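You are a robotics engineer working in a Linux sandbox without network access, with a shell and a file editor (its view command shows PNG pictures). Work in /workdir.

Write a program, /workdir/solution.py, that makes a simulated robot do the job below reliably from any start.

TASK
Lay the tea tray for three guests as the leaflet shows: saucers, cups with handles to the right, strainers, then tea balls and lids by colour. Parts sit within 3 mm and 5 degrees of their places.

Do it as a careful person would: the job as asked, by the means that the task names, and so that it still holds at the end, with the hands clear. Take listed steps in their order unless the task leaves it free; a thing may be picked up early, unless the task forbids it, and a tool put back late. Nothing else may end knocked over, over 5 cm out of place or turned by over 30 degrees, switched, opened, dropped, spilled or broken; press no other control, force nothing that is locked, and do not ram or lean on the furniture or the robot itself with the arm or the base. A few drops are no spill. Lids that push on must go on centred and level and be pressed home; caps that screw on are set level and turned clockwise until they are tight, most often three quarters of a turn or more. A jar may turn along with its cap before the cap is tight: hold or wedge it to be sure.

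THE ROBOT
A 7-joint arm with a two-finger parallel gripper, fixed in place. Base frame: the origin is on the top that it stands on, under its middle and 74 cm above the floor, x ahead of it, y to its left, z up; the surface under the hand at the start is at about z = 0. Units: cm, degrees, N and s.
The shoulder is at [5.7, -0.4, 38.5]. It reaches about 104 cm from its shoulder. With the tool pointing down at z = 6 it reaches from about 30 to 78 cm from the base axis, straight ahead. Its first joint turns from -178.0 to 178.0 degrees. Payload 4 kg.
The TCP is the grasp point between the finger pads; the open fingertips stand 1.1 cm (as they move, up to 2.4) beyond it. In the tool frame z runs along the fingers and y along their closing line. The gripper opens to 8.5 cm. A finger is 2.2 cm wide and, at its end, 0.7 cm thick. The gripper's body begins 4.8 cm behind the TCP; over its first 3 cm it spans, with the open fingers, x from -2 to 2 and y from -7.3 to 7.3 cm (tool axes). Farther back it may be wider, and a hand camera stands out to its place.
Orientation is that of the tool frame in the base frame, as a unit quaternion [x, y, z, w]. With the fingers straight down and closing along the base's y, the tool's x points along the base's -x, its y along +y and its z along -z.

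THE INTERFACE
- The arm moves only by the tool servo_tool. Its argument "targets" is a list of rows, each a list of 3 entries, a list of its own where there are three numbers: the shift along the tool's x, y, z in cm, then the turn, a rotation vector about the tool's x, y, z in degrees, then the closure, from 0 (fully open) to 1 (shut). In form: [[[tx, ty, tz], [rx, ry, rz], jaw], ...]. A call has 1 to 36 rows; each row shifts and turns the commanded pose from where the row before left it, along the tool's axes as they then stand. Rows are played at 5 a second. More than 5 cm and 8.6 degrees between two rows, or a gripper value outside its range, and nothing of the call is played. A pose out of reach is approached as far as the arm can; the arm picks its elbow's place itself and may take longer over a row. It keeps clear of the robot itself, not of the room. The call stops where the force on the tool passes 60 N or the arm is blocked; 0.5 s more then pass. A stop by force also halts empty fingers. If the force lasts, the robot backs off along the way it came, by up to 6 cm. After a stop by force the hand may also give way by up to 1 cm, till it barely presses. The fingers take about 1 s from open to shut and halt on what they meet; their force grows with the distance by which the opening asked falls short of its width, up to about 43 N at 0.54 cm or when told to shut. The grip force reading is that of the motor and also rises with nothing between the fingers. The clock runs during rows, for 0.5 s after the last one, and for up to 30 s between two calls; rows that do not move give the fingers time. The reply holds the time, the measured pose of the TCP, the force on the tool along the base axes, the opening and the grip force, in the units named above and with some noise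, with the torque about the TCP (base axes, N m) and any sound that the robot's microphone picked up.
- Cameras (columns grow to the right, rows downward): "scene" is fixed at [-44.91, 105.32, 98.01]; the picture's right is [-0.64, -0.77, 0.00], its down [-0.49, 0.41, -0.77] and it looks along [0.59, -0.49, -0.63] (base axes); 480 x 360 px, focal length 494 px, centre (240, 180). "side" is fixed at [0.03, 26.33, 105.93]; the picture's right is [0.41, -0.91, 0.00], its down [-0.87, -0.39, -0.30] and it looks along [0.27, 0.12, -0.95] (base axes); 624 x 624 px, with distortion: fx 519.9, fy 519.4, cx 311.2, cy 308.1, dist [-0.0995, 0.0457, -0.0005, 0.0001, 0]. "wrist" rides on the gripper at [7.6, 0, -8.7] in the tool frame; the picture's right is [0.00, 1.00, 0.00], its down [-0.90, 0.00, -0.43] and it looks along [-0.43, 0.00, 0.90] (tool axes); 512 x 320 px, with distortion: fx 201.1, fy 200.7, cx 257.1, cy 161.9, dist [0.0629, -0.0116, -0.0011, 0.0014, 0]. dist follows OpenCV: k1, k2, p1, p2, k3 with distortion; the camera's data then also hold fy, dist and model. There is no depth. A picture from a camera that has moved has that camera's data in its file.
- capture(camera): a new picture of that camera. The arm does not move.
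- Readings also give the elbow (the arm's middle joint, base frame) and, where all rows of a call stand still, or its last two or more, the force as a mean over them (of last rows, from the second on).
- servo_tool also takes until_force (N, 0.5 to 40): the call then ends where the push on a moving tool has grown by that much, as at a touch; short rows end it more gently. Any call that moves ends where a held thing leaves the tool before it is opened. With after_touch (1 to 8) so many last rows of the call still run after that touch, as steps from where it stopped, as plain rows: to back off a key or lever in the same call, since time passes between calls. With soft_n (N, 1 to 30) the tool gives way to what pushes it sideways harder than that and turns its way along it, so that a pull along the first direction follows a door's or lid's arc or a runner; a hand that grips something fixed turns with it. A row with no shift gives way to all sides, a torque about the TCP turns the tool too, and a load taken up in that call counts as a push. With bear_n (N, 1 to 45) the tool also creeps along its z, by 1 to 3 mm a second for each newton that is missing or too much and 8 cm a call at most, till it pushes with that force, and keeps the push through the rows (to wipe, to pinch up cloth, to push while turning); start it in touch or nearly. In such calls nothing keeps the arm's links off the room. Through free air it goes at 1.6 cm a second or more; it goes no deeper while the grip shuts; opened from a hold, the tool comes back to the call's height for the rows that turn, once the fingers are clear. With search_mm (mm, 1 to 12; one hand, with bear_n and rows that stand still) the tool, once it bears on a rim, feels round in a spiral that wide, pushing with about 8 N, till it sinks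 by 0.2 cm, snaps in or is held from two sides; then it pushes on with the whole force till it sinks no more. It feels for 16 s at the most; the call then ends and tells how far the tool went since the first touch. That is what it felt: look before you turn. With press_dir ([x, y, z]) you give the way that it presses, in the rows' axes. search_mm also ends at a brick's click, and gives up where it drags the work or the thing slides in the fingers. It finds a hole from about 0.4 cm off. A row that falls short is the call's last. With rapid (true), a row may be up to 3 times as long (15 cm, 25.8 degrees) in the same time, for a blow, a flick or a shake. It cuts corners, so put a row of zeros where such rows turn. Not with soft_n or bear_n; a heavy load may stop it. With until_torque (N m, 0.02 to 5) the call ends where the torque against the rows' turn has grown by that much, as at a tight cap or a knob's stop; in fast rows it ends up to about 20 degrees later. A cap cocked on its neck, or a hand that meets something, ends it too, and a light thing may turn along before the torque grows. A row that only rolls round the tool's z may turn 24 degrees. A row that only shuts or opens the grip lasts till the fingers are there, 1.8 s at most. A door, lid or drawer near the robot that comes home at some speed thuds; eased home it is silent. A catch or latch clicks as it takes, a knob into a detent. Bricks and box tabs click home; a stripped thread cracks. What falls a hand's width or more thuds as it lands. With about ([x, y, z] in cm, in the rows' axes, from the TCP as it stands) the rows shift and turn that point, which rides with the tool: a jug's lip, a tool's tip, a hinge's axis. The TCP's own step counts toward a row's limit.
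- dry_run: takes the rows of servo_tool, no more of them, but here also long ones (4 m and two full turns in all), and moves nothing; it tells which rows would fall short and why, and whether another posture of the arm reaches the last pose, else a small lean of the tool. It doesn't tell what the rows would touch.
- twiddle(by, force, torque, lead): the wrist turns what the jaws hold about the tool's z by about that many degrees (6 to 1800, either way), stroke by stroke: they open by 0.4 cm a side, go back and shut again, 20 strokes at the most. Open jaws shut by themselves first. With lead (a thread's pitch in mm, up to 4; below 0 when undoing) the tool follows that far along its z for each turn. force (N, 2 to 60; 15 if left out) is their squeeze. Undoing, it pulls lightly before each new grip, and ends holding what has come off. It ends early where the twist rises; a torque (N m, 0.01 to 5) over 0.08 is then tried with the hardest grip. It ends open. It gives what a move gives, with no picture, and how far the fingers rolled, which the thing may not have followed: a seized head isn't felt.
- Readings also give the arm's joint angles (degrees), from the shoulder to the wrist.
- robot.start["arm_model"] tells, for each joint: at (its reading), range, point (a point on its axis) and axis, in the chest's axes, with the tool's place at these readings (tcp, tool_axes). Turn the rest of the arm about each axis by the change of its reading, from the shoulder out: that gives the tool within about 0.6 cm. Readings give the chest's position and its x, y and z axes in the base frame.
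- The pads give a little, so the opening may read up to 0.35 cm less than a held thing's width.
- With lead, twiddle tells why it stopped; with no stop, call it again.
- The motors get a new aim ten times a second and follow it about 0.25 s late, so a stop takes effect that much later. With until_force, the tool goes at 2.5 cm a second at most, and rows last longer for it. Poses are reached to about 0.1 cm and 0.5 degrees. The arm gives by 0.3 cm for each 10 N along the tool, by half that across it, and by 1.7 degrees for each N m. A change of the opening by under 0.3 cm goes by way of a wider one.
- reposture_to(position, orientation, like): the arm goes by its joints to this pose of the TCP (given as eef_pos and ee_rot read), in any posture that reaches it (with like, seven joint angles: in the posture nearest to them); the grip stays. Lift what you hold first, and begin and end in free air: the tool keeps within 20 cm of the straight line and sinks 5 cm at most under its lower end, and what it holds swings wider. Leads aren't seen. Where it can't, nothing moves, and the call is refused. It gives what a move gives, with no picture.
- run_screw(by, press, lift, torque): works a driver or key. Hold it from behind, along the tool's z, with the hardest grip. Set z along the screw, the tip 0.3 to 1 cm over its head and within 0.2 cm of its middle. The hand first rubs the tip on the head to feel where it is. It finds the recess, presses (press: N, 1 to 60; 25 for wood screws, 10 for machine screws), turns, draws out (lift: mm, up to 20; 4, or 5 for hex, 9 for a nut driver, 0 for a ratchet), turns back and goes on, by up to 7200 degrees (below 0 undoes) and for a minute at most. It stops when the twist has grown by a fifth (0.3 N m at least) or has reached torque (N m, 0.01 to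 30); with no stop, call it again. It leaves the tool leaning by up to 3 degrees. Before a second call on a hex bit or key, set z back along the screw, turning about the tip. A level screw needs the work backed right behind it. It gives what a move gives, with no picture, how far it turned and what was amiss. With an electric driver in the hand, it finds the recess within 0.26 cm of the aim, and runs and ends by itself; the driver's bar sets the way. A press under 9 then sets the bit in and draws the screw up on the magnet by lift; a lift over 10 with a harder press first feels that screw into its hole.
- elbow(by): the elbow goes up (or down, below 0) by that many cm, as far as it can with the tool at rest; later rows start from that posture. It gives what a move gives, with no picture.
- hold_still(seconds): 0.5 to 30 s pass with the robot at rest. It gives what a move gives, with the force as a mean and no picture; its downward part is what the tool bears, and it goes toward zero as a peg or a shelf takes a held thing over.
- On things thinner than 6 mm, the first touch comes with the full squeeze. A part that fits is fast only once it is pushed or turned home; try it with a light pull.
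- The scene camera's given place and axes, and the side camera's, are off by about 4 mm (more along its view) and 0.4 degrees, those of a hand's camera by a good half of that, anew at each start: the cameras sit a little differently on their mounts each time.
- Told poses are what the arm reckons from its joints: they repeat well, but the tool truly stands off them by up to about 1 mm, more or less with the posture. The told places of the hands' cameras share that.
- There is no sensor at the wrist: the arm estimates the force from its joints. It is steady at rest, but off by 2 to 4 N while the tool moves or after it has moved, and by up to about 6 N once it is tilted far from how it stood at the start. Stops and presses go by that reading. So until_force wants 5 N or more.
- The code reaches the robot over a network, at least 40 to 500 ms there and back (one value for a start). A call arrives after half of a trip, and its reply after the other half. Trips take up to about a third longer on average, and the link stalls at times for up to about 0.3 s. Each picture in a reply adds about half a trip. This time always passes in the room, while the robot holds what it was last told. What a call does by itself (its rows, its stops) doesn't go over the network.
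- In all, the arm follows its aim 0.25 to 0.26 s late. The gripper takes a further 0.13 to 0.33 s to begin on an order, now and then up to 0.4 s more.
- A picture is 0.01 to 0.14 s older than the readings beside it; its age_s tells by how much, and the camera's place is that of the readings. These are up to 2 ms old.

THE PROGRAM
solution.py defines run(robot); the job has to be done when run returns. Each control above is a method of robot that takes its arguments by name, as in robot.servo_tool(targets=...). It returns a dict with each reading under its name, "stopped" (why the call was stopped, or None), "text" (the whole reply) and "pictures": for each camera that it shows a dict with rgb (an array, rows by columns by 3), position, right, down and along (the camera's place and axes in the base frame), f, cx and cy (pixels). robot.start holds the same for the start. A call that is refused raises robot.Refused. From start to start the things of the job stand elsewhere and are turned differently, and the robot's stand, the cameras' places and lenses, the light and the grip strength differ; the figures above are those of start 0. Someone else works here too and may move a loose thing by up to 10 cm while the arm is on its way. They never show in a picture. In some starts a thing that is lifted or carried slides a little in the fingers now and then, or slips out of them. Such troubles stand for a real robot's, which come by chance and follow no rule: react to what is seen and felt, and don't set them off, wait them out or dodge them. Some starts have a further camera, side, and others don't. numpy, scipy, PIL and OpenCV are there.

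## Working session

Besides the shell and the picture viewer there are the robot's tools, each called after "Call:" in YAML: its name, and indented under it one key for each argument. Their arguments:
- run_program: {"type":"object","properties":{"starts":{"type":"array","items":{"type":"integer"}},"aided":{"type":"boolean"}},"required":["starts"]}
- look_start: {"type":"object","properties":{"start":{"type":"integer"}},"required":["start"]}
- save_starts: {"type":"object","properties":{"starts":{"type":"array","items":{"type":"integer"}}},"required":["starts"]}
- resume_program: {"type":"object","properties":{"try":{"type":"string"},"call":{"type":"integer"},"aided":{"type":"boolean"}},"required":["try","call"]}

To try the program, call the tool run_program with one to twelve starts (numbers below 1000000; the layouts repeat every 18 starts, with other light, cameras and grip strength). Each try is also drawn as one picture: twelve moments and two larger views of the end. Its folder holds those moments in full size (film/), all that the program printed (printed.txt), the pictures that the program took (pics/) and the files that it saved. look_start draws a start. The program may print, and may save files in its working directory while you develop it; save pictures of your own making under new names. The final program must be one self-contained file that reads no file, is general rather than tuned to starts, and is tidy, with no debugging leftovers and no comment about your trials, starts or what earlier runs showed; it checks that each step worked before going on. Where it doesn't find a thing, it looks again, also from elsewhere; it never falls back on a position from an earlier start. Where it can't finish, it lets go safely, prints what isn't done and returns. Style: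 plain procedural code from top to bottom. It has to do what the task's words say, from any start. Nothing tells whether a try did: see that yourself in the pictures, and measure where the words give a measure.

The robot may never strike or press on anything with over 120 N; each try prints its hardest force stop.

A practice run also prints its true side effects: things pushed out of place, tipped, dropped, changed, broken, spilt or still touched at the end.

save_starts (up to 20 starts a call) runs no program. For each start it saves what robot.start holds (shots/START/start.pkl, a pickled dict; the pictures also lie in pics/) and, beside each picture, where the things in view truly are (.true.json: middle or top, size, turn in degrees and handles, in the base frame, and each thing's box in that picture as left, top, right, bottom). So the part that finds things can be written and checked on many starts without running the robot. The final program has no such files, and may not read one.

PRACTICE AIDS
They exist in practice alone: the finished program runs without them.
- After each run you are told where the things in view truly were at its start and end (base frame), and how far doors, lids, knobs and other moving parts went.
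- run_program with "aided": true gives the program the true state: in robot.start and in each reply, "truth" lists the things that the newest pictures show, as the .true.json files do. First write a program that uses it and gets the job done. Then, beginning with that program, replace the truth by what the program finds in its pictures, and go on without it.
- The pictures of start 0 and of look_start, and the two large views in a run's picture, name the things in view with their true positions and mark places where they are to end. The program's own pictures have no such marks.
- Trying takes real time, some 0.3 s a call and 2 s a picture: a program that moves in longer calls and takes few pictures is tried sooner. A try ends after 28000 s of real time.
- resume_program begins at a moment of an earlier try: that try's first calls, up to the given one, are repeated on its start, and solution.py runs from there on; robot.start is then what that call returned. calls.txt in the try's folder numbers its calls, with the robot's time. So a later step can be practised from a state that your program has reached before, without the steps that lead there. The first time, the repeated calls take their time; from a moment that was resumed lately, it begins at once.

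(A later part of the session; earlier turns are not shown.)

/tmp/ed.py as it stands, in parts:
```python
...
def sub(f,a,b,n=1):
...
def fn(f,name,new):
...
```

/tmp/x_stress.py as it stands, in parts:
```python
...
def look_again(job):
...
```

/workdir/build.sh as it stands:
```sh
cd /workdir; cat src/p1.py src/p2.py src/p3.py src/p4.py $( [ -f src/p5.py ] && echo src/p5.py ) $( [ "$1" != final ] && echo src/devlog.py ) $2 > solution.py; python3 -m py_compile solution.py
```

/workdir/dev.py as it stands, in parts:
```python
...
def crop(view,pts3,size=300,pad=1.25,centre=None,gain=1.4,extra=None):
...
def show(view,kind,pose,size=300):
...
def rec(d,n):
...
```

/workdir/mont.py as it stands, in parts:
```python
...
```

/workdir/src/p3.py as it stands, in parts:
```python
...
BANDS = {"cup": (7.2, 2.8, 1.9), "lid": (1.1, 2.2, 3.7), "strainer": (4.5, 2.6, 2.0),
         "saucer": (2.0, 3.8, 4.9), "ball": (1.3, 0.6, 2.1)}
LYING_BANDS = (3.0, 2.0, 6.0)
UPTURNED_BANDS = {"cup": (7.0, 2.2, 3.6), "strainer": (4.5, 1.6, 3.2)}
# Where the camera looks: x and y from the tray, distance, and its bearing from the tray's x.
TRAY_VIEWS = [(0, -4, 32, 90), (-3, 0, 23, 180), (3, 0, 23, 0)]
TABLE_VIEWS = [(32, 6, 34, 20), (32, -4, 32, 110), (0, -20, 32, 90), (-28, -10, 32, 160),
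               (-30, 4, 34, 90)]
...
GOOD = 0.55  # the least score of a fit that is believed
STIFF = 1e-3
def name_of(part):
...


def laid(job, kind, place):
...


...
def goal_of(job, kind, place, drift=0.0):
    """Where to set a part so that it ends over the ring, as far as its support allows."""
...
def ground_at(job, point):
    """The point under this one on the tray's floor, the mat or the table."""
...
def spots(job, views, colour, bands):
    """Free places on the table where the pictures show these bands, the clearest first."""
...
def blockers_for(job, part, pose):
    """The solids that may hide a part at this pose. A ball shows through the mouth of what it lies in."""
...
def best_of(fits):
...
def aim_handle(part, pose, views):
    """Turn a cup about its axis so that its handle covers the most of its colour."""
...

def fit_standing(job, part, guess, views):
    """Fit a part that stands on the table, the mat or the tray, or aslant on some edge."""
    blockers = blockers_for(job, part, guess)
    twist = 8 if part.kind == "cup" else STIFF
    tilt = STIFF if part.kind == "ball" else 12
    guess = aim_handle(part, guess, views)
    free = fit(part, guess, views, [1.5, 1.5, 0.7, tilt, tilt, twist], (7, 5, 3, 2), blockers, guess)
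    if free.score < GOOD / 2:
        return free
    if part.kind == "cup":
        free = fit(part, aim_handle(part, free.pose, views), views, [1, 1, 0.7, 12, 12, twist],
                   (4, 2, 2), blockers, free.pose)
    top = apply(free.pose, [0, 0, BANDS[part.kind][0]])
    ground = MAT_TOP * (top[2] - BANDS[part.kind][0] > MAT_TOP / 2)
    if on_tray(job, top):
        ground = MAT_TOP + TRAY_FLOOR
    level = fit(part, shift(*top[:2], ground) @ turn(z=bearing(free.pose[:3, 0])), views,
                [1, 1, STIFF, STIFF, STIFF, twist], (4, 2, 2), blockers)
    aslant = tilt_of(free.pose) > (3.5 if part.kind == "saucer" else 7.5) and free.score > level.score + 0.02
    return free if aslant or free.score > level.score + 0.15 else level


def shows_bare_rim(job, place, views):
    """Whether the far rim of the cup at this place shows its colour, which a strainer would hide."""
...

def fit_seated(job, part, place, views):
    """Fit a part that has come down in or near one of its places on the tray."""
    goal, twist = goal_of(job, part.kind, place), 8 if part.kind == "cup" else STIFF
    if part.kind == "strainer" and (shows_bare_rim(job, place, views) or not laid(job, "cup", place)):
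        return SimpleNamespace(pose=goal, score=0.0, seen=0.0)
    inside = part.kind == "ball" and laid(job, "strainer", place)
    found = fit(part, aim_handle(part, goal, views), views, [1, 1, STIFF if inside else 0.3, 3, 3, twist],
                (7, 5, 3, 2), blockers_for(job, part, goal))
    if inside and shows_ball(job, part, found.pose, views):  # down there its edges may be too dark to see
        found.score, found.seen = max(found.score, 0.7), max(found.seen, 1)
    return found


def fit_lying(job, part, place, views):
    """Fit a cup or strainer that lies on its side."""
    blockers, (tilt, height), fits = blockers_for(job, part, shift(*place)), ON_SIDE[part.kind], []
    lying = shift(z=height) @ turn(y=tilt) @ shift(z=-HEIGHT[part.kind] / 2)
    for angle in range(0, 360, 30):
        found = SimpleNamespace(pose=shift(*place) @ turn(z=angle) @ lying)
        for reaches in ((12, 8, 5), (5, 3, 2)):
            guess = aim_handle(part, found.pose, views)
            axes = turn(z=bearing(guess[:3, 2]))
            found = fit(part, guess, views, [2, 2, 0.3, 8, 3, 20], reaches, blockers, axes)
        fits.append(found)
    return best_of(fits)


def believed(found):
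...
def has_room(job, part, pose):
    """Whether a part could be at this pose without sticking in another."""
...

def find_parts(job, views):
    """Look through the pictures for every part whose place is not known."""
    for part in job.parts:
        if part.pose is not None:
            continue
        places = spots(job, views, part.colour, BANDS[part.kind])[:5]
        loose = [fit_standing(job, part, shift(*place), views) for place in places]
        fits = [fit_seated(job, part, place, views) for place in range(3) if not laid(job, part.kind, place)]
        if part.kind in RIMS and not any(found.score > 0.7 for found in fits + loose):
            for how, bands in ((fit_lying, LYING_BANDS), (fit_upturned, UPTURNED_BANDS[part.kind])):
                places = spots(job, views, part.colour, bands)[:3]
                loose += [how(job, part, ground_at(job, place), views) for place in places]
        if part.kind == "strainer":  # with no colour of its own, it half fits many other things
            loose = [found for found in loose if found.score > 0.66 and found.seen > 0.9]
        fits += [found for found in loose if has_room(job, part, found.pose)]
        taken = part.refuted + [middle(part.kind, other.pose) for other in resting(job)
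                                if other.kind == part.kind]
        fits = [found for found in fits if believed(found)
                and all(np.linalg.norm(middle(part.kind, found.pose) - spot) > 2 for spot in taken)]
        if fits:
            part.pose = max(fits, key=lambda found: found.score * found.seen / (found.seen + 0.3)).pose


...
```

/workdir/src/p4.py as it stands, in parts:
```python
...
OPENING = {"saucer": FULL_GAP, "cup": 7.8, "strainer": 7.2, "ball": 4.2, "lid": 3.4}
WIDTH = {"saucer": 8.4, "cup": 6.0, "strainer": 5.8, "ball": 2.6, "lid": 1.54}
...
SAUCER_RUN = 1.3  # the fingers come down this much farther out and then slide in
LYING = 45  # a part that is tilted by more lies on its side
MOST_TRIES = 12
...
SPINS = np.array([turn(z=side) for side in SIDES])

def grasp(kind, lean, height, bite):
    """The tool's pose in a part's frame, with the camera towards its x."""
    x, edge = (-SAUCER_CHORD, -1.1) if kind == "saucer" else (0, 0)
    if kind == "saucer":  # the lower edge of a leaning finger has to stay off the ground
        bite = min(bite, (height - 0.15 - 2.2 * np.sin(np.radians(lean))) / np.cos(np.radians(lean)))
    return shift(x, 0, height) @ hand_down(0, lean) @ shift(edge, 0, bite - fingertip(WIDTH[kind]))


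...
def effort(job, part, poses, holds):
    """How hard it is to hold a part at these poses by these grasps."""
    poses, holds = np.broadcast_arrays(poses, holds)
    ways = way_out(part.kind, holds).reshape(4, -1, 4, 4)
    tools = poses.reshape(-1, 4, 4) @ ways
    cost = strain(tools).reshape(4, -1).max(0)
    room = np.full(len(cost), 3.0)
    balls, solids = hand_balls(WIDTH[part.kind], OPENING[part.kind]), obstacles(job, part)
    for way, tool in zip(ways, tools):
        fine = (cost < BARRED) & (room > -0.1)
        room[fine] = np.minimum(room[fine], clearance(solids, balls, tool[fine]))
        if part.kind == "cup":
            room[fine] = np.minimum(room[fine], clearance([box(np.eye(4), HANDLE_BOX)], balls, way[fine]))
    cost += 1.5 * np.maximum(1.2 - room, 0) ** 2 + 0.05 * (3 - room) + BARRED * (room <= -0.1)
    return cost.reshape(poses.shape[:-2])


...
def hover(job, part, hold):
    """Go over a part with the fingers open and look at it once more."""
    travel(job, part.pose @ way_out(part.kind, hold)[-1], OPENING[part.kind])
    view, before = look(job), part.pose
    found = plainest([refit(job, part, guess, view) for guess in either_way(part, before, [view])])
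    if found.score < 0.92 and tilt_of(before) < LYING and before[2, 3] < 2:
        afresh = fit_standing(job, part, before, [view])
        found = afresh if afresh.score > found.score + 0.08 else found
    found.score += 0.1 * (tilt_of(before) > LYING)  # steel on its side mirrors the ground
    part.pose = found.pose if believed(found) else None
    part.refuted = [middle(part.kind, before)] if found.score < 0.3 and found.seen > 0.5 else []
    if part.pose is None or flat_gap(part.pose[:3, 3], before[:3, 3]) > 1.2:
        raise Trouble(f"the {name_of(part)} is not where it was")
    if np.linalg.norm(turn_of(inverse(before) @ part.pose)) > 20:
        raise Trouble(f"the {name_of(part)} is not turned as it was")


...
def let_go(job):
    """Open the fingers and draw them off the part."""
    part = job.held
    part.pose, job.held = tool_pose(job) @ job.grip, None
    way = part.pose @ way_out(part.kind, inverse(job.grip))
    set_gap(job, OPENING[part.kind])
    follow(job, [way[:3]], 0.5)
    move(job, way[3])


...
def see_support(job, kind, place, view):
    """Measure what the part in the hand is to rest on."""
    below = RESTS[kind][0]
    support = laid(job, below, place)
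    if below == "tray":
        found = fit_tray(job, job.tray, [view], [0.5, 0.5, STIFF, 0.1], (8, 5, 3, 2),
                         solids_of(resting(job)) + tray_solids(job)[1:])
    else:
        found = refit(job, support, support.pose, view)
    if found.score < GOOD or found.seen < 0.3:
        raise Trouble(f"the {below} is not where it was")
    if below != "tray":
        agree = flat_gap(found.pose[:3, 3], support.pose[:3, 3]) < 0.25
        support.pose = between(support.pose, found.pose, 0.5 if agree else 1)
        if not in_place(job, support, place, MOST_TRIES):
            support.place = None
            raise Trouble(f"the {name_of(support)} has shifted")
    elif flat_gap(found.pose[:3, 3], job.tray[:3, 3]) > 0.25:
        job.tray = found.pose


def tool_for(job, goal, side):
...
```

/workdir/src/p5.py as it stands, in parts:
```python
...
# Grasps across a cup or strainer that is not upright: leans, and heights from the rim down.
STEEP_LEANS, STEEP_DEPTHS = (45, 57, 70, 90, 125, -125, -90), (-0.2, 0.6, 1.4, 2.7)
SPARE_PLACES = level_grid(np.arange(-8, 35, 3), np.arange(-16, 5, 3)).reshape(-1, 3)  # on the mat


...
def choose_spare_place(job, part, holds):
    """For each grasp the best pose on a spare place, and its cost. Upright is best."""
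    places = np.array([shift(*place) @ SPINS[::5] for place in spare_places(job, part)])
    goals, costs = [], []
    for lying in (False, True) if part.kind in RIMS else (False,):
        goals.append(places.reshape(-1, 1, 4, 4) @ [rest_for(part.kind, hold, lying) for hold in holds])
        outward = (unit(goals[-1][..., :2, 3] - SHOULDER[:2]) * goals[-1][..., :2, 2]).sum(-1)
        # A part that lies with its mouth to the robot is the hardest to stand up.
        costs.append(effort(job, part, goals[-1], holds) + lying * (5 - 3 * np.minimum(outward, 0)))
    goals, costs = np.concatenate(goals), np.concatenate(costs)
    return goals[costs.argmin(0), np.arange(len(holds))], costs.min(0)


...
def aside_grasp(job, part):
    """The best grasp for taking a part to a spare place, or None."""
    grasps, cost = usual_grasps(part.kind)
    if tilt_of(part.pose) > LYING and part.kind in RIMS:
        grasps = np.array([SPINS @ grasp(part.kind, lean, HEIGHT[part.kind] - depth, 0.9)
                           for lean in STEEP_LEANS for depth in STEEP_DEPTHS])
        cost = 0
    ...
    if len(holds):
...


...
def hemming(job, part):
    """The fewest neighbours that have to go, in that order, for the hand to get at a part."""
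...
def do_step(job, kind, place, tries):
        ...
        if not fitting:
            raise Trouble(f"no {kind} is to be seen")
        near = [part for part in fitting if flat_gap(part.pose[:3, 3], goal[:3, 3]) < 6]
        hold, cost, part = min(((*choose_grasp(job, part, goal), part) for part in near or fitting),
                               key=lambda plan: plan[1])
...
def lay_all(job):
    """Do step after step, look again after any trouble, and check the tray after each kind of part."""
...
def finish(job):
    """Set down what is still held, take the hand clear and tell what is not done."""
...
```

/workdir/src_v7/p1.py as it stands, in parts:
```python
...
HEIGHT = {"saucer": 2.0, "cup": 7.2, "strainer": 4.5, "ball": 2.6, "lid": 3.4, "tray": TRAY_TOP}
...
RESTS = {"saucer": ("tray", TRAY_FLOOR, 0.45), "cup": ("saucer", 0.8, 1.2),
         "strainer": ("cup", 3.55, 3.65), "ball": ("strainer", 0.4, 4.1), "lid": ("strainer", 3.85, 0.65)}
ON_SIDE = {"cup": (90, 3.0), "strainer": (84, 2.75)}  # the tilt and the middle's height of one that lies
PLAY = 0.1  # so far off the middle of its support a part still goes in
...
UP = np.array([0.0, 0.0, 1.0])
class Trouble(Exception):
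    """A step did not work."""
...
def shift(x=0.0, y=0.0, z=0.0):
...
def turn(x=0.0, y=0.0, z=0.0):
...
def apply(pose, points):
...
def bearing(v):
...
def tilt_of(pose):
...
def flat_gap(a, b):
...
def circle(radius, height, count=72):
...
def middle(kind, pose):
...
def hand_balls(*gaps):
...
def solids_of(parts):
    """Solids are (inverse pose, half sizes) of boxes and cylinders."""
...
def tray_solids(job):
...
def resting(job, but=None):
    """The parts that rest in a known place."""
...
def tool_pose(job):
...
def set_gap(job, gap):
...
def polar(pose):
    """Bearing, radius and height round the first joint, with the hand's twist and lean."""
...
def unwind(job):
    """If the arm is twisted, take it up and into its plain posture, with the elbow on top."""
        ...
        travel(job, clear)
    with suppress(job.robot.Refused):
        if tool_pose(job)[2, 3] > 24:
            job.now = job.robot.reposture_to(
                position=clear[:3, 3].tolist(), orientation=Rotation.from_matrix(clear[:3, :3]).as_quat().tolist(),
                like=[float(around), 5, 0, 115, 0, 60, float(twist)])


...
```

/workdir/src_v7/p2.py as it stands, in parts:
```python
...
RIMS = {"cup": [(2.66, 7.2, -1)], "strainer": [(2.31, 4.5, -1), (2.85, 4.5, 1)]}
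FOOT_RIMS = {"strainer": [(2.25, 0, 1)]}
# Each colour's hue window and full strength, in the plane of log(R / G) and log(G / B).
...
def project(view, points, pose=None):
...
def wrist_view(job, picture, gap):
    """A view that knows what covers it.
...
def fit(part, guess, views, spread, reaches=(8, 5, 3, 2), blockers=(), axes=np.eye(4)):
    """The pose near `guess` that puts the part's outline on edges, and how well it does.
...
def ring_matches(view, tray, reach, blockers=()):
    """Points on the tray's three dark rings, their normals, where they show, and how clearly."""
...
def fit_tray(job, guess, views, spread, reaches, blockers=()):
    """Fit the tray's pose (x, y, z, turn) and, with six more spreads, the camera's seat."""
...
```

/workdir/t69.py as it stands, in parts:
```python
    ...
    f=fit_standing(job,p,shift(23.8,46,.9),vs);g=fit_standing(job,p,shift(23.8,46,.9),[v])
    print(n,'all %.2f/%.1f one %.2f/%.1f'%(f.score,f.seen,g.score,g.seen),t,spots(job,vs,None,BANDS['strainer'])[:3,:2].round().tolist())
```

```bash
cd /workdir && cat > t70.py <<'EOF'
exec(open('dev.py').read())
import re
rng=np.random.default_rng(0);good=[];bad=[]
for d in sorted(glob.glob('runs/049*')+glob.glob('runs/05*')):
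    L=open(d+'/log.txt').read()
    for n in list(map(int,re.findall(r'tray v(\d+) ',L)))+([15,21,27] if d.endswith('422') else []):
        job,v=rec(d,n);t0=job.tray
        def go(): return fit_tray(job, job.tray, [v], [0.5, 0.5, STIFF, 0.1], (8, 5, 3, 2), solids_of(resting(job)) + tray_solids(job)[1:])
        f=go();tt=[t for t in v.picture['truth'] if 'tray' in t['name']]
        good.append((f.score,f.seen,flat_gap(f.pose[:3,3],t0[:3,3])))
        for r in (1,1.5,2.5,4,6):
            a=rng.random()*6.3;job.tray=shift(r*np.cos(a),r*np.sin(a))@t0;g=go()
            if flat_gap(g.pose[:3,3],f.pose[:3,3])>.3 and g.seen>.3: bad.append((g.score,g.seen,r))
good=np.array(good);bad=np.array(bad)
print(good[np.argsort(good[:,0])[:10]].T);print(len(bad),bad[np.argsort(-bad[:,0])[:12]].T)
job,v=rec('runs/051_start422',15)
p,n,e,w,k=ring_matches(v,job.tray,3,solids_of(resting(job)) + tray_solids(job)[1:])
K=5;im=cv2.resize(np.clip(v.picture['rgb']*1.3,0,255).astype(np.uint8)[:110,190:500],None,fx=K,fy=K,interpolation=cv2.INTER_CUBIC)
for q,o,kk in zip(e,w,k):
    if kk: cv2.circle(im,tuple(((q+.5-[190,0])*K).round().astype(int).tolist()),3,(int(255*(1-o)),int(255*o),0),-1)
for q in project(v,apply(job.tray,p)): cv2.circle(im,tuple(((q+.5-[190,0])*K).round().astype(int).tolist()),1,(0,255,255),-1)
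cv2.imwrite('pics/m.png',im[...,::-1])
EOF
python3 t70.py
cat > solution.py <<'EOF'
import numpy as np
def run(robot):
    s=robot.start;print(s['eef_pos'],s['ee_rot'],s['joint angles'])
    for like in ([15,5,0,115,0,60,-75],[15,5,0,115,0,60,0]):
        try:
            r=robot.reposture_to(position=s['eef_pos'],orientation=s['ee_rot'],like=like);print(r['joint angles']);return
        except robot.Refused as e: print(e)
    from scipy.spatial.transform import Rotation as R
    for dz,dr,tw in (0,0,40),(0,0,75),(0,8,0),(6,0,0),(0,0,-40),(6,8,75):
        try:
            r=robot.reposture_to(position=list(np.array(s['eef_pos'])+[dr,0,dz]),orientation=(R.from_euler('z',tw,degrees=True)*R.from_quat(s['ee_rot'])).as_quat().tolist(),like=[15,5,0,115,0,60,-75+tw]);print(dz,dr,tw,r['joint angles']);return
        except robot.Refused as e: print(dz,dr,tw,e)
EOF
```

```text
[[0.47 0.49 0.54 0.57 0.59 0.61 0.61 0.65 0.66 0.67]
 [1.55 1.53 1.55 1.6  1.63 1.5  1.95 1.57 1.62 1.68]
 [0.15 0.13 0.14 0.16 0.08 0.15 0.1  0.12 0.05 0.02]]
307 [[0.52 0.51 0.49 0.48 0.48 0.48 0.47 0.45 0.45 0.44 0.44 0.42]
 [1.8  1.25 1.85 0.68 1.78 1.52 1.4  1.78 1.27 0.78 0.7  1.43]
 [1.   1.   1.   1.   1.   1.   1.   1.   1.   1.   1.   1.  ]]
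```

Call:
resume_program:
  try: "051_start427"
  call: 269
  aided: true

```text
start 427: the program ran to its end; ended at 587 s after 2 calls; force stops 0; side effects: none; picture: runs/052_start427/film.png
truly, at the start (base frame, cm): bamboo tea tray middle [37.8, 40.0, 2.4], turned -90.0 degrees; saucer middle [41.8, 75.0, 1.9], turned -90.0 degrees; yellow tea cup middle [31.3, 5.2, 4.5], turned -90.0 degrees; tea strainer middle [29.8, 16.8, 3.2], turned 84.0 degrees; yellow tea ball middle [22.7, 61.7, 2.2], turned -56.0 degrees; yellow cup lid middle [25.8, 38.4, 2.6], turned 55.0 degrees; saucer middle [29.3, 75.0, 1.9], turned -90.0 degrees; red tea cup middle [42.1, 17.9, 4.5], turned -173.0 degrees; tea strainer middle [22.3, 19.0, 3.2], turned -90.0 degrees; red tea ball middle [16.1, 65.4, 2.2], turned 148.0 degrees; red cup lid middle [8.0, 38.2, 1.7], turned -68.0 degrees; saucer middle [40.3, 63.5, 1.9], turned -90.0 degrees; green tea cup middle [42.3, 5.2, 4.5], turned -90.0 degrees; tea strainer middle [22.8, 4.5, 3.2], turned 86.0 degrees; green tea ball middle [31.1, 64.9, 2.2], turned -79.0 degrees; green cup lid middle [23.2, 51.4, 2.6], turned 147.0 degrees
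truly, at the end (base frame, cm): bamboo tea tray middle [37.8, 40.0, 2.4], turned -90.0 degrees; saucer middle [37.6, 29.6, 2.5], turned -155.0 degrees; yellow tea cup middle [37.6, 49.1, 5.9], turned -90.0 degrees; tea strainer middle [29.8, 16.8, 3.2], turned 84.0 degrees; yellow tea ball middle [22.7, 61.7, 2.2], turned -56.0 degrees; yellow cup lid middle [25.8, 38.4, 2.6], turned 55.0 degrees; saucer middle [37.5, 39.9, 2.5], turned -111.0 degrees; red tea cup middle [37.7, 38.8, 5.9], turned -90.0 degrees; tea strainer middle [22.3, 19.0, 3.2], turned -90.0 degrees; red tea ball middle [16.1, 65.4, 2.2], turned 148.0 degrees; red cup lid middle [8.0, 38.2, 1.7], turned -68.0 degrees; saucer middle [37.6, 50.4, 2.5], turned -153.0 degrees; green tea cup middle [39.2, 10.0, 4.5], turned 119.0 degrees; tea strainer middle [22.8, 4.5, 3.2], turned 86.0 degrees; green tea ball middle [31.1, 64.9, 2.2], turned -79.0 degrees; green cup lid middle [23.2, 51.4, 2.6], turned 147.0 degrees
[35.03, 7.71, 31.0] [0.862, -0.507, -0.001, -0.004] [66.7, 68.0, 126.2, 121.1, 128.6, -106.3, -173.6]
it found no way there; nothing moved
[61.7, 7.5, 53.5, 121.0, -8.0, 54.8, -64.5]
```

View /workdir/pics/m.png

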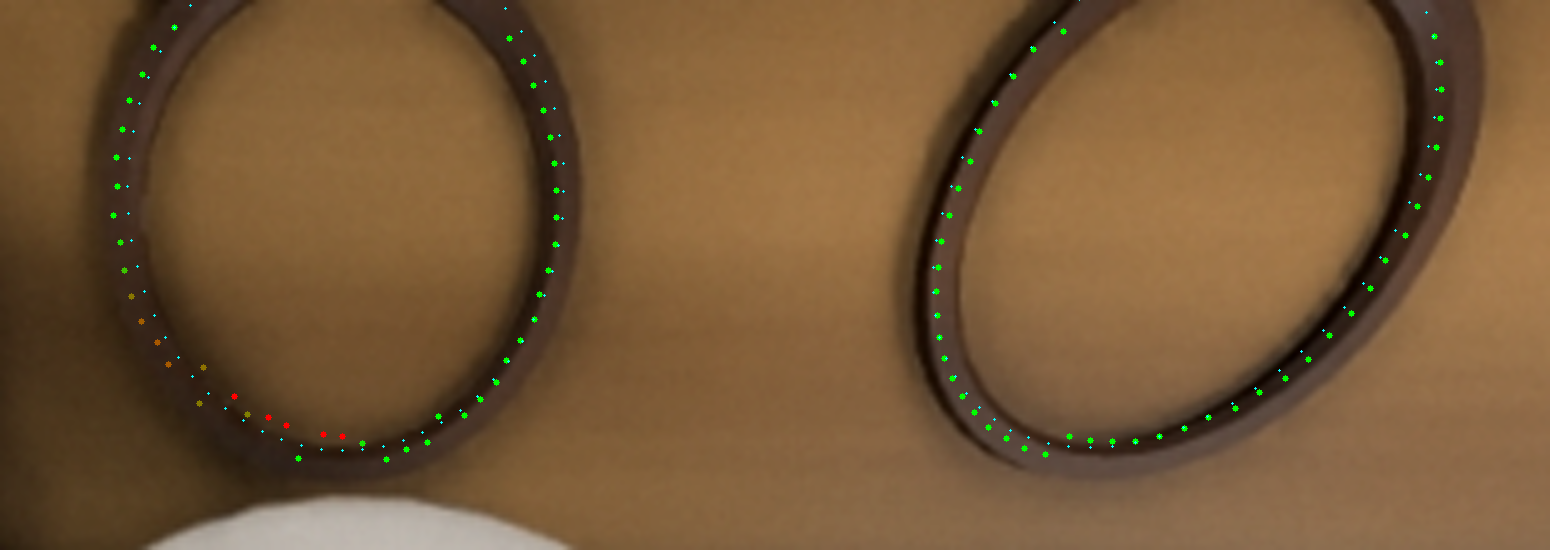

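```bash
cd /workdir && cat > t71.py <<'EOF'
exec(open('dev.py').read())
d='runs/051_start420'
vs=[rec(d,n)[1] for n in range(53,71)];job,_=rec(d,70)
p=[p for p in job.parts if p.kind=='strainer' and p.pose is None][0]
for b in (BANDS['strainer'],LYING_BANDS,UPTURNED_BANDS['strainer'],(4,1.5,4.5)):
    print(b,spots(job,vs,None,b)[:6,:2].round().tolist())
t=time.time();out=[]
for tilt in (45,90,135):
    for a in range(0,360,45):
        g=shift(24,38.6,4.3)@turn(z=a)@turn(y=tilt)@shift(z=-2.25)
        for reaches in ((12,8,5),(5,3,2)):
            f=fit(p,g,vs,[2,2,1,20,20,STIFF],reaches,blockers_for(job,p,g),g);g=f.pose
        out.append((round(f.score,2),round(f.seen,1),round(tilt_of(g)),middle('strainer',g).round(1).tolist()))
print(sorted(out)[::-1][:5],time.time()-t)
ims=[crop(vs[0],circle(6,4)+[24.5,38,0],400),crop(vs[5],circle(6,4)+[24.5,38,0],400)]
for n in (145,146):
    job,v=rec('runs/051_start427',n);ims.append(crop(v,circle(3.2,2.5,4)+[27.6,20.3,0],400,1.5))
cv2.imwrite('pics/m.png',np.hstack(ims)[...,::-1])
EOF
python3 t71.py
```

```text
(4.5, 2.6, 2.0) [[38.0, -18.0], [24.0, 3.0], [38.0, 86.0], [45.0, -19.0], [40.0, 86.0], [18.0, 57.0]]
(3.0, 2.0, 6.0) [[50.0, 48.0], [44.0, -14.0], [53.0, -26.0], [36.0, -14.0], [14.0, 37.0], [49.0, 40.0]]
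(4.5, 1.6, 3.2) [[24.0, 38.0], [52.0, -25.0], [13.0, -3.0], [19.0, 9.0], [45.0, -13.0], [53.0, -29.0]]
(4, 1.5, 4.5) [[23.0, 38.0], [49.0, 37.0], [49.0, 35.0], [43.0, -13.0], [52.0, -25.0], [36.0, -14.0]]
[(np.float64(0.83), np.float64(10.9), 138, [24.5, 37.9, 4.6]), (np.float64(0.82), np.float64(10.9), 138, [24.5, 37.9, 4.6]), (np.float64(0.82), np.float64(10.9), 138, [24.5, 37.9, 4.6]), (np.float64(0.47), np.float64(11.1), 95, [24.5, 37.8, 4.5]), (np.float64(0.47), np.float64(10.9), 47, [24.7, 37.8, 4.5])] 5.584197998046875
```

View /workdir/pics/m.png

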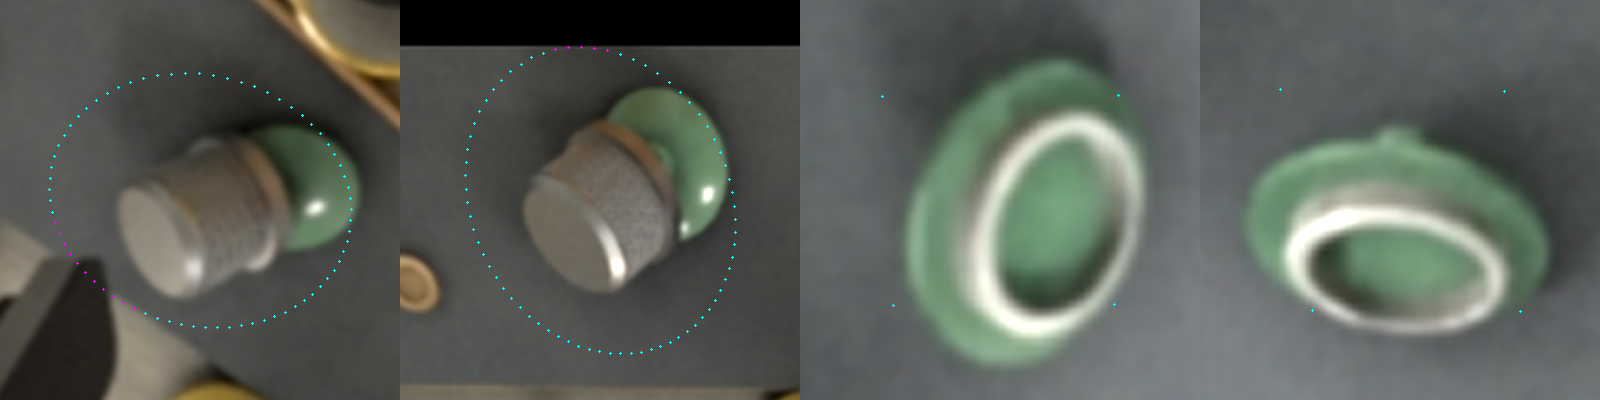

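```bash
cd /workdir && cat > /tmp/e4.py <<'EOF'
exec(open('/tmp/ed.py').read())
fn('src/p3.py','fit_lying','''
def fit_tilted(job, part, spot, tilt, headings, views, spread=(2, 2, 1, 12, 20, 20)):
    """The best fit of a part with its middle near this spot and its axis about so tilted."""
    blockers, fits = blockers_for(job, part, shift(*spot)), []
    for heading in np.arange(headings) * 360 / headings:
        pose = shift(*spot) @ turn(z=heading) @ turn(y=tilt) @ shift(z=-HEIGHT[part.kind] / 2)
        for reaches in ((12, 8, 5), (5, 3, 2)):
            pose = aim_handle(part, pose, views)
            found = fit(part, pose, views, spread, reaches, blockers, turn(z=bearing(pose[:3, 2])))
            pose = found.pose
        fits.append(found)
    return best_of(fits)


def fit_lying(job, part, place, views):
    """Fit a cup or strainer that lies on its side, or a lid that lies on its knob."""
    tilt, height = ON_SIDE[part.kind]
    return fit_tilted(job, part, place + height * UP, tilt, 12, views, (2, 2, 0.3, 8, 3, 20))


def fit_leaning(job, part, place, views):
    """Fit a part that leans on a neighbour, either way up."""
    spot = place + (HEIGHT[part.kind] / 2 + 1) * UP
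    return best_of(fit_tilted(job, part, spot, tilt, 6, views) for tilt in (45, 135))


def fit_perched(job, part, place, views):
    """Fit a part that has caught on the rim of its support, too high and aslant."""
    spot = middle(part.kind, goal_of(job, part.kind, place)) + 0.6 * RESTS[part.kind][2] * UP
    return fit_tilted(job, part, spot, 15, 4, views, (1.5, 1.5, 0.7, 12, 12, 20))
''')
sub('src/p1.py','''ON_SIDE = {"cup": (90, 3.0), "strainer": (84, 2.75)}  # the tilt and the middle's height of one that lies''',
'''# The tilt and the middle's height of a part that lies.
ON_SIDE = {"cup": (90, 3.0), "strainer": (84, 2.75), "lid": (136, 1.6)}''')
sub('src/p2.py','FOOT_RIMS = {"strainer": [(2.25, 0, 1)]}','FOOT_RIMS = {"strainer": [(2.25, 0, 1)], "lid": [(1.72, 0, 1)]}')
EOF
python3 /tmp/e4.py; cat > t72.py <<'EOF'
exec(open('dev.py').read())
d='runs/051_start427'
vs=[rec(d,n)[1] for n in (145,146)];job,_=rec(d,146)
p=[p for p in job.parts if p.kind=='lid' and p.colour=='green'][0];p.pose=None
pl=spots(job,vs,'green',BANDS['lid'])[:3];print(pl,spots(job,vs,'green',LYING_BANDS)[:3])
f=fit_standing(job,p,shift(*pl[0]),vs);print('standing',f.score,tilt_of(f.pose))
for r in (1.55,1.65,1.75,1.85):
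    FOOT_RIMS['lid']=[(r,0,1)]
    f=fit_lying(job,p,ground_at(job,pl[0]),vs);print(r,f.score,f.seen,tilt_of(f.pose),middle('lid',f.pose))
FOOT_RIMS['lid']=[(1.72,0,1)]
f=fit_leaning(job,p,ground_at(job,pl[0]),vs);print('lean',f.score,f.seen,tilt_of(f.pose),middle('lid',f.pose))
v=rec(d,147)[1];g=fit(p,f.pose,[v],[.7,.7,.15,3,3,3],(10,6,3,2));print('hover',g.score,tilt_of(g.pose),middle('lid',g.pose),[t['centre'] for t in v.picture['truth'] if t['name']=='green cup lid'])
ims=[show(w,'lid',f.pose,400) for w in vs]+[show(v,'lid',g.pose,400)]
cv2.imwrite('pics/m.png',np.hstack(ims)[...,::-1])
for d,ns in (('runs/051_start420',(79,80)),('runs/051_start432',(85,86)),('runs/051_start433',None),('runs/051_start423',None)):
    if ns is None:
        L=open(d+'/log.txt').read();import re
        n=int(re.findall(r'follow v(\d+)',L[:L.index('HOVER  strainer')])[-1]);ns=(n-1,n)
    vs=[rec(d,n)[1] for n in ns];job,_=rec(d,ns[-1])
    p=[p for p in job.parts if p.kind=='strainer' and p.place is None][-1];p.pose=None
    for place in range(3):
        f=fit_perched(job,p,place,vs);print(d,place,'%.2f/%.1f'%(f.score,f.seen),'%.0f'%tilt_of(f.pose),middle('strainer',f.pose),shows_bare_rim(job,place,vs),laid(job,'strainer',place) is not None)
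EOF
python3 t72.py
```

```text
[[27.44 19.82  0.9 ]
 [45.09 30.39  0.9 ]
 [39.73 22.87  0.  ]] [[28.64 20.42  0.  ]]
standing 0.6589642311953908 39.91945487100049
1.55 0.7376026637535552 2.0 138.56597741216206 [27.56 20.18  2.46]
1.65 0.8169610654779516 2.0 136.9373285730673 [27.56 20.23  2.48]
1.75 0.8437185728269426 2.0 135.20555947485886 [27.55 20.25  2.43]
1.85 0.7649900488826548 2.0 133.97671814888568 [27.57 20.27  2.41]
lean 0.8388586510303824 2.0 135.55749027676518 [27.55 20.25  2.45]
hover 0.7887992210373135 136.508095378255 [27.48 19.97  2.48] [[27.6, 20.3, 2.5]]
runs/051_start420 0 0.77/2.0 4 [37.68 40.53  7.98] False True
runs/051_start420 1 0.83/2.0 16 [37.57 30.25 10.27] False False
runs/051_start420 2 0.50/1.6 20 [37.09 19.21  8.46] True False
runs/051_start432 0 0.72/2.0 16 [37.99 50.61 10.14] False False
runs/051_start432 1 0.60/1.8 30 [38.12 40.13 10.34] True False
runs/051_start432 2 0.36/1.4 22 [37.55 30.06 10.63] True False
runs/051_start433 0 0.66/1.4 5 [38.27 50.45 11.04] True False
runs/051_start433 1 0.53/2.0 20 [37.21 40.04  9.32] True False
runs/051_start433 2 0.48/2.0 26 [38.23 29.35  9.29] True False
runs/051_start423 0 0.67/1.4 7 [37.99 50.49 11.07] True False
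runs/051_start423 1 0.52/2.0 20 [36.89 40.23  9.27] True False
runs/051_start423 2 0.58/1.9 11 [38.31 30.11 11.29] True False
```

View /workdir/pics/m.png

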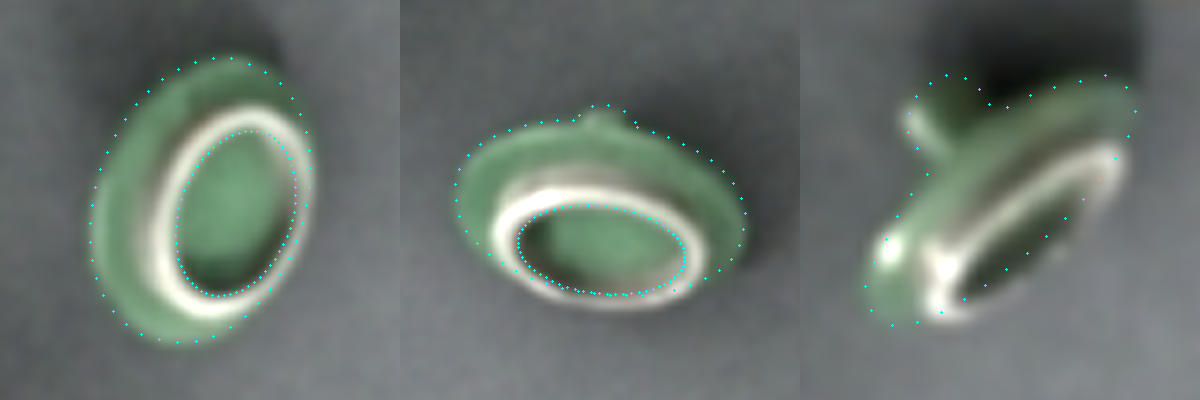

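```bash
cd /workdir && cat > /tmp/e5.py <<'EOF'
exec(open('/tmp/ed.py').read())
sub('src/p1.py','''# The tilt and the middle's height of a part that lies.
ON_SIDE = {"cup": (90, 3.0), "strainer": (84, 2.75), "lid": (136, 1.6)}''','''# The tilt and the middle's height of a part on its side. From there a lid falls flat.
ON_SIDE = {"cup": (90, 3.0), "strainer": (84, 2.75), "lid": (38, 2.6)}''')
sub('src/p3.py','''    """Fit a cup or strainer that lies on its side, or a lid that lies on its knob."""''','''    """Fit a cup or strainer that lies on its side."""''')
fn('src/p3.py','fit_leaning','''
def fit_leaning(job, part, place, views):
    """Fit a part that leans on a neighbour, or a lid that leans on its knob."""
    spot, tilts = place + (HEIGHT[part.kind] / 2 + 0.7) * UP, (35,) if part.kind == "saucer" else (45, 135)
    return best_of(fit_tilted(job, part, spot, tilt, 6, views) for tilt in tilts)
''')
fn('src/p3.py','find_parts','''
def settled(fits):
    """Whether one of these fits is good, and near enough to level or lying to look no further."""
    return any(found.score > 0.7 and abs(tilt_of(found.pose) % 90 - 45) > 23 for found in fits)


def fits_for(job, part, views):
    """Fits of a part in its places and on the table, with ever less likely ways to lie."""
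    def at_spots(how, bands, most=3):
        fits = [how(job, part, place, views) for place in spots(job, views, part.colour, bands)[:most]]
        return [found for found in fits if has_room(job, part, found.pose)]

    kind, free = part.kind, [place for place in range(3) if not laid(job, part.kind, place)]
    seats = [fit_seated(job, part, place, views) for place in free]
    loose, odd = at_spots(fit_standing_at, BANDS[kind], 5), []
    if kind in RIMS and not settled(seats + loose):
        loose += at_spots(fit_lying, LYING_BANDS) + at_spots(fit_upturned, UPTURNED_BANDS[kind])
    if kind != "ball" and not settled(seats + loose):
        odd = at_spots(fit_leaning, LEANING_BANDS[kind])
        odd += [fit_perched(job, part, place, views) for place in free if may_hold(job, kind, place, views)]
    if kind == "strainer":  # with no colour of its own, it half fits many other things
        loose, odd = [], loose + odd
    return seats + loose + [found for found in odd if found.score > 0.66 and found.seen > 0.9]


def find_parts(job, views):
    """Look through the pictures for every part whose place is not known."""
    for part in job.parts:
        if part.pose is not None:
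            continue
        taken = part.refuted + [middle(part.kind, other.pose) for other in resting(job)
                                if other.kind == part.kind]
        fits = [found for found in fits_for(job, part, views) if believed(found)
                and all(np.linalg.norm(middle(part.kind, found.pose) - spot) > 2 for spot in taken)]
        if fits:
            part.pose = max(fits, key=lambda found: found.score * found.seen / (found.seen + 0.3)).pose
''')
sub('src/p3.py','''        fits = [how(job, part, place, views) for place in spots(job, views, part.colour, bands)[:most]]
        return''','''        places = spots(job, views, part.colour, bands)[:most]
        fits = [how(job, part, ground_at(job, place), views) for place in places]
        return''')
sub('src/p3.py','''    loose, odd = at_spots(fit_standing_at, BANDS[kind], 5), []
''','''    loose = [fit_standing(job, part, shift(*place), views)
             for place in spots(job, views, part.colour, BANDS[kind])[:5]]
    odd = []
''')
sub('src/p3.py','''    def at_spots(how, bands, most=3):
        places = spots(job, views, part.colour, bands)[:most]
        fits = [how(job, part, ground_at(job, place), views) for place in places]
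        return [found for found in fits if has_room(job, part, found.pose)]
''','''    def at_spots(how, bands):
        places = spots(job, views, part.colour, bands)[:3]
        fits = [how(job, part, ground_at(job, place), views) for place in places]
        return [found for found in fits if has_room(job, part, found.pose)]
''')
sub('src/p3.py','''    odd = []
''','''    loose, odd = [found for found in loose if has_room(job, part, found.pose)], []
''')
sub('src/p3.py','''def fit_seated(job, part, place, views):''','''def may_hold(job, kind, place, views):
    """Whether the support at this place is there and is not seen to be empty."""
    return laid(job, RESTS[kind][0], place) and not (kind == "strainer" and shows_bare_rim(job, place, views))


def fit_seated(job, part, place, views):''')
sub('src/p3.py','''if part.kind == "strainer" and (shows_bare_rim(job, place, views) or not laid(job, "cup", place)):''','''if part.kind == "strainer" and not may_hold(job, "strainer", place, views):''')
sub('src/p3.py','''UPTURNED_BANDS = {"cup": (7.0, 2.2, 3.6), "strainer": (4.5, 1.6, 3.2)}
''','''UPTURNED_BANDS = {"cup": (7.0, 2.2, 3.6), "strainer": (4.5, 1.6, 3.2)}
LEANING_BANDS = {"cup": (4.3, 2.0, 6.0), "strainer": (4.0, 1.5, 4.5), "lid": (1.8, 1.6, 3.7),
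                 "saucer": (2.5, 2.5, 5.2)}
''')
# tray check
sub('src/p4.py','''    if found.score < GOOD or found.seen < 0.3:
        raise Trouble(f"the {below} is not where it was")''','''    if found.score < (0.35 if below == "tray" else GOOD) or found.seen < 0.3:
        raise Trouble(f"the {below} is not where it was")''')
sub('src/p4.py','''    elif flat_gap(found.pose[:3, 3], job.tray[:3, 3]) > 0.25:
        job.tray = found.pose''','''    elif flat_gap(found.pose[:3, 3], job.tray[:3, 3]) > 0.25:
        if found.score < GOOD:
            raise Trouble("the tray seems to have shifted")
        job.tray = found.pose''')
# posture
sub('src/p1.py','''    with suppress(job.robot.Refused):
        if tool_pose(job)[2, 3] > 24:
            job.now = job.robot.reposture_to(
                position=clear[:3, 3].tolist(), orientation=Rotation.from_matrix(clear[:3, :3]).as_quat().tolist(),
                like=[float(around), 5, 0, 115, 0, 60, float(twist)])
''','''    position, orientation = clear[:3, 3].tolist(), Rotation.from_matrix(clear[:3, :3]).as_quat().tolist()
    for roll in (twist, 0, -twist) if tool_pose(job)[2, 3] > 24 else ():
        with suppress(job.robot.Refused):
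            job.now = job.robot.reposture_to(position=position, orientation=orientation,
                                             like=[float(around), 5, 0, 115, 0, 60, float(roll)])
            return
''')
sub('src/p5.py','''            raise Trouble(f"no {kind} is to be seen")
''','''            raise Trouble(f"no {kind} is to be seen")
        unwind(job)
''')
# an upturned lid is held across its rim
sub('src/p4.py','''def grasp(kind, lean, height, bite):
    """The tool's pose in a part's frame, with the camera towards its x."""''','''def held_as(part):
    """The kind whose width the fingers meet. A lid that lies on its knob is held across, like a cup."""
    return "cup" if part.kind == "lid" and tilt_of(part.pose) > OVERTURNED else part.kind


def grasp(kind, lean, height, bite):
    """The tool's pose in a part's frame, with the camera towards its x."""''')
sub('src/p4.py','''LYING = 45  # a part that is tilted by more lies on its side''','''LYING, OVERTURNED = 45, 100  # a part that is tilted by more lies on its side, or on its top''')
sub('src/p4.py','hand_balls(WIDTH[part.kind], OPENING[part.kind]), obstacles','hand_balls(WIDTH[held_as(part)], OPENING[held_as(part)]), obstacles')
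sub('src/p4.py','hold)[-1], OPENING[part.kind])','hold)[-1], OPENING[held_as(part)])')
sub('src/p4.py','''    part = job.held
    part.pose, job.held = tool_pose(job) @ job.grip, None''','''    part, opening = job.held, OPENING[held_as(job.held)]
    part.pose, job.held = tool_pose(job) @ job.grip, None''')
sub('src/p4.py','''    set_gap(job, OPENING[part.kind])
    follow''','''    set_gap(job, opening)
    follow''')
sub('src/p5.py','''    if tilt_of(part.pose) > LYING and part.kind in RIMS:
        grasps = np.array([SPINS @ grasp(part.kind, lean, HEIGHT[part.kind] - depth, 0.9)
                           for lean in STEEP_LEANS for depth in STEEP_DEPTHS])''','''    if tilt_of(part.pose) > LYING and held_as(part) in RIMS:
        heights = [LID_RIM] if part.kind == "lid" else HEIGHT[part.kind] - np.array(STEEP_DEPTHS)
        grasps = np.array([SPINS @ grasp(held_as(part), lean, height, 0.9)
                           for lean in STEEP_LEANS for height in heights])''')
sub('src/p5.py','(False, True) if part.kind in RIMS else','(False, True) if held_as(part) in RIMS else')
sub('src/p5.py','''STEEP_LEANS, STEEP_DEPTHS = (45, 57, 70, 90, 125, -125, -90), (-0.2, 0.6, 1.4, 2.7)
''','''STEEP_LEANS, STEEP_DEPTHS = (45, 57, 70, 90, 125, -125, -90), (-0.2, 0.6, 1.4, 2.7)
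LID_RIM = 0.95  # the height at which a lid is widest
''')
EOF
python3 /tmp/e5.py; cat > t73.py <<'EOF'
exec(open('dev.py').read())
import re
def tr(v,p):
    c=apply(p.pose,[1.25*(p.kind=='cup'),0,HEIGHT[p.kind]/2]);ts=[t for t in v.picture['truth'] if t['name'].split()[-1]==p.kind]
    t=min(ts,key=lambda t:np.linalg.norm(c-t['centre']));return c-t['centre'],t['tilt']
for d,ns,k,c in (('051_start420',range(53,56),'strainer',None),('051_start420',(79,80),'strainer',None),('051_start432',(85,86),'strainer',None),('051_start427',(145,146),'lid','green')):
    d='runs/'+d;vs=[rec(d,n)[1] for n in ns];job,_=rec(d,ns[-1]);lost=[p for p in job.parts if p.pose is None];t=time.time()
    find_parts(job,vs)
    for p in lost:
        if p.pose is None: print(d,name_of(p),'missing');continue
        print(d,name_of(p),middle(p.kind,p.pose),round(tilt_of(p.pose)),tr(vs[-1],p),'%.1fs'%(time.time()-t))
        if tilt_of(p.pose)>LYING:
            h=aside_grasp(job,p);print('   grasp',None if h is None else (polar(p.pose@h).round(),[(tilt_of(g[0]).round(),polar(g[0]@h).round(),c) for g,c in [choose_spare_place(job,p,h[None])]]))
# false finds: hide one part's true spot and see what else fits
for d in sorted(glob.glob('runs/050*'))[:6]:
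    L=open(d+'/log.txt').read();ns=list(map(int,re.findall(r'follow v(\d+)',L)))
    for n in [7]+ns[-4:-1]:
        idx=range(8) if n==7 else (n-1,n)
        job,_=rec(d,n+(n==7));vs=[wrist_view(job,rec(d,i)[1].picture,rec(d,i)[1].gap) for i in idx]
        if job.held: continue
        out=[]
        for p in [p for p in job.parts if p.place is None and p.kind!='ball' and p.pose is not None]:
            ghost=SimpleNamespace(kind=p.kind,colour=p.colour,pose=None,place=None,refuted=[],failed=[]);job.parts.append(ghost)
            free=[q for q in range(3) if not laid(job,p.kind,q)]
            fs=[('L',f) for f in [fit_leaning(job,ghost,ground_at(job,s),vs) for s in spots(job,vs,p.colour,LEANING_BANDS[p.kind])[:3]] if has_room(job,ghost,f.pose)]
            fs+=[('P',fit_perched(job,ghost,q,vs)) for q in free if may_hold(job,p.kind,q,vs)]
            job.parts.pop()
            out+=[f'{w}:{name_of(p)} {f.score:.2f}/{f.seen:.1f}' for w,f in fs if f.score>.58 and f.seen>.9]
        if out: print(d[-3:],n,sorted(set(out)))
EOF
time python3 t73.py
```

```text
runs/051_start420 strainer missing
runs/051_start420 strainer [23.87 45.91  3.15] 0 (array([ 0.07, -0.09, -0.05]), 0) 4.0s
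runs/051_start420 strainer [37.57 30.25 10.27] 16 (array([-0.13, -0.15, -0.13]), 17) 4.0s
runs/051_start432 strainer [37.99 50.61 10.14] 16 (array([ 0.19,  0.01, -0.36]), 23) 3.5s
runs/051_start427 green lid [27.55 20.25  2.45] 136 (array([-0.05, -0.05, -0.05]), 136) 1.3s
   grasp (array([ 44.,  30.,   4.,  95., -45.,  -5.]), [(np.float64(38.0), array([ 18.,  32.,   4., -58., -44., -27.]), array([5.17]))])
403 7 ['L:yellow cup 0.89/1.5']
403 89 ['L:yellow lid 0.91/1.4']
405 90 ['L:strainer 0.60/1.9']
405 102 ['L:strainer 0.64/1.2']
410 7 ['L:yellow lid 0.66/1.9']
real	3m49.674s
user	3m35.754s
sys	0m1.869s
```

```bash
cd /workdir && cat > t74.py <<'EOF'
exec(open('dev.py').read())
d='runs/051_start420';vs=[]
for n in range(53,64):
    job,v=rec(d,n);vs.append(v);p=[p for p in job.parts if p.pose is None][0];t=time.time()
    if n<55: continue
    find_parts(job,vs)
    print(n,spots(job,vs,None,LEANING_BANDS['strainer'])[:3,:2].round().tolist(),None if p.pose is None else (middle(p.kind,p.pose),tilt_of(p.pose)),'%.1fs'%(time.time()-t))
    if p.pose is not None:
        h=aside_grasp(job,p);print(None if h is None else polar(p.pose@h).round(),[name_of(q) for q in hemming(job,p)]);break
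EOF
python3 t74.py; cat resume.py; cat > /tmp/x_go.py <<'EOF'
def experiment(job):
    with suppress(Trouble): look_again(job)
    lay_all(job); finish(job)
EOF
python3 resume.py 051_start427 146
```

```text
55 [[49.0, 37.0], [16.0, 35.0], [29.0, 17.0]] None 4.1s
56 [[16.0, 35.0], [20.0, 12.0], [36.0, -13.0]] None 4.8s
57 [[16.0, 35.0], [44.0, -13.0], [36.0, -13.0]] None 4.5s
58 [[19.0, 9.0], [44.0, -13.0], [36.0, -13.0]] None 5.1s
59 [[49.0, 37.0], [19.0, 9.0], [44.0, -13.0]] None 5.7s
60 [[48.0, 38.0], [49.0, 35.0], [19.0, 9.0]] None 7.7s
61 [[48.0, 38.0], [52.0, -25.0], [44.0, -13.0]] None 6.0s
62 [[48.0, 38.0], [52.0, -25.0], [44.0, -13.0]] None 6.4s
63 [[48.0, 38.0], [52.0, -25.0], [44.0, -13.0]] None 7.0s
# usage: resume.py RUN_startS N [extra.py]: builds solution.py with the state of picture N, prints the call number
import sys,pickle,base64,os,numpy as np
d,n='runs/'+sys.argv[1],int(sys.argv[2])
p=pickle.load(open(f'{d}/v{n:03d}.pkl','rb'))
if os.environ.get('CAL'):
    q=pickle.load(open(os.environ['CAL'],'rb')); p.update({k:q[k] for k in ('mount','told_mount','camera_offset','grey','tray','room','leaflet')})
L=lambda a: None if a is None else np.asarray(a).tolist()
st={k:L(p[k]) for k in ('mount','told_mount','camera_offset','grey','tray','room','grip','leaflet') if k in p}
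st['parts']=[(k,c,L(q),h,pl) for (k,c,q,h),pl in zip(p['parts'],p['places'])]
calls=[l.split()[0] for l in open(d+'/calls.txt') if 'capture' in l]
src='''
ST=%r
HOME=%r
def restore(job):
    job.now=job.robot.hold_still(seconds=0.5)
    for k,v in ST.items():
        if k!='parts': setattr(job,k,None if v is None else np.array(v))
    job.jaw=closure(job.now['finger_gap'])
    for part,(k,c,q,h,pl) in zip(job.parts,ST['parts']):
        part.pose,part.place=None if q is None else np.array(q),pl
        if h: job.held,job.jaw=part,closure(SQUEEZE.get(k,0))
    STATE['job']=job; STATE['truth']=None
    job.sight=look(job)
def survey(job):
    restore(job)
    if 'experiment' in globals(): experiment(job)
_run2=run
def run(robot):
    if 'wrist' not in (robot.start.get('pictures') or {}): robot.start['pictures']=robot.capture(camera='wrist')['pictures']
    robot.start.update(eef_pos=[0,0,0],ee_rot=[0,0,0,1],arm_model=HOME['arm_model']);_run2(robot)
'''%(st,{k:v for k,v in pickle.load(open('shots/0/start.pkl','rb')).items() if k in('arm_model','eef_pos','ee_rot','joint angles')})
open('/tmp/res.py','w').write(src+(open(sys.argv[3]).read() if len(sys.argv)>3 else ''))
os.system('sh build.sh dev /tmp/res.py');print('call',calls[n])
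call 528
```

```bash
cd /workdir && cat > /tmp/e6.py <<'EOF'
exec(open('/tmp/ed.py').read())
sub('src/p3.py','''LEANING_BANDS = {"cup": (4.3, 2.0, 6.0), "strainer": (4.0, 1.5, 4.5), "lid": (1.8, 1.6, 3.7),
                 "saucer": (2.5, 2.5, 5.2)}
''','''LEANING_BANDS = {**BANDS, **UPTURNED_BANDS, "cup": LYING_BANDS}
''')
EOF
python3 /tmp/e6.py; python3 t74.py; python3 resume.py 051_start427 145
```

```text
55 [[49.0, 48.0], [48.0, 37.0], [50.0, 20.0]] None 3.9s
56 [[49.0, 48.0], [48.0, 37.0], [16.0, 36.0]] None 4.9s
57 [[49.0, 48.0], [21.0, 5.0], [44.0, -12.0]] None 4.6s
58 [[49.0, 48.0], [19.0, 9.0], [44.0, -12.0]] None 6.1s
59 [[19.0, 9.0], [44.0, -12.0], [13.0, -3.0]] (array([24.52, 37.95,  4.56]), np.float64(137.97205675728515)) 6.3s
[ 64.  42.   6.  63.  38. -33.] []
call 526
```

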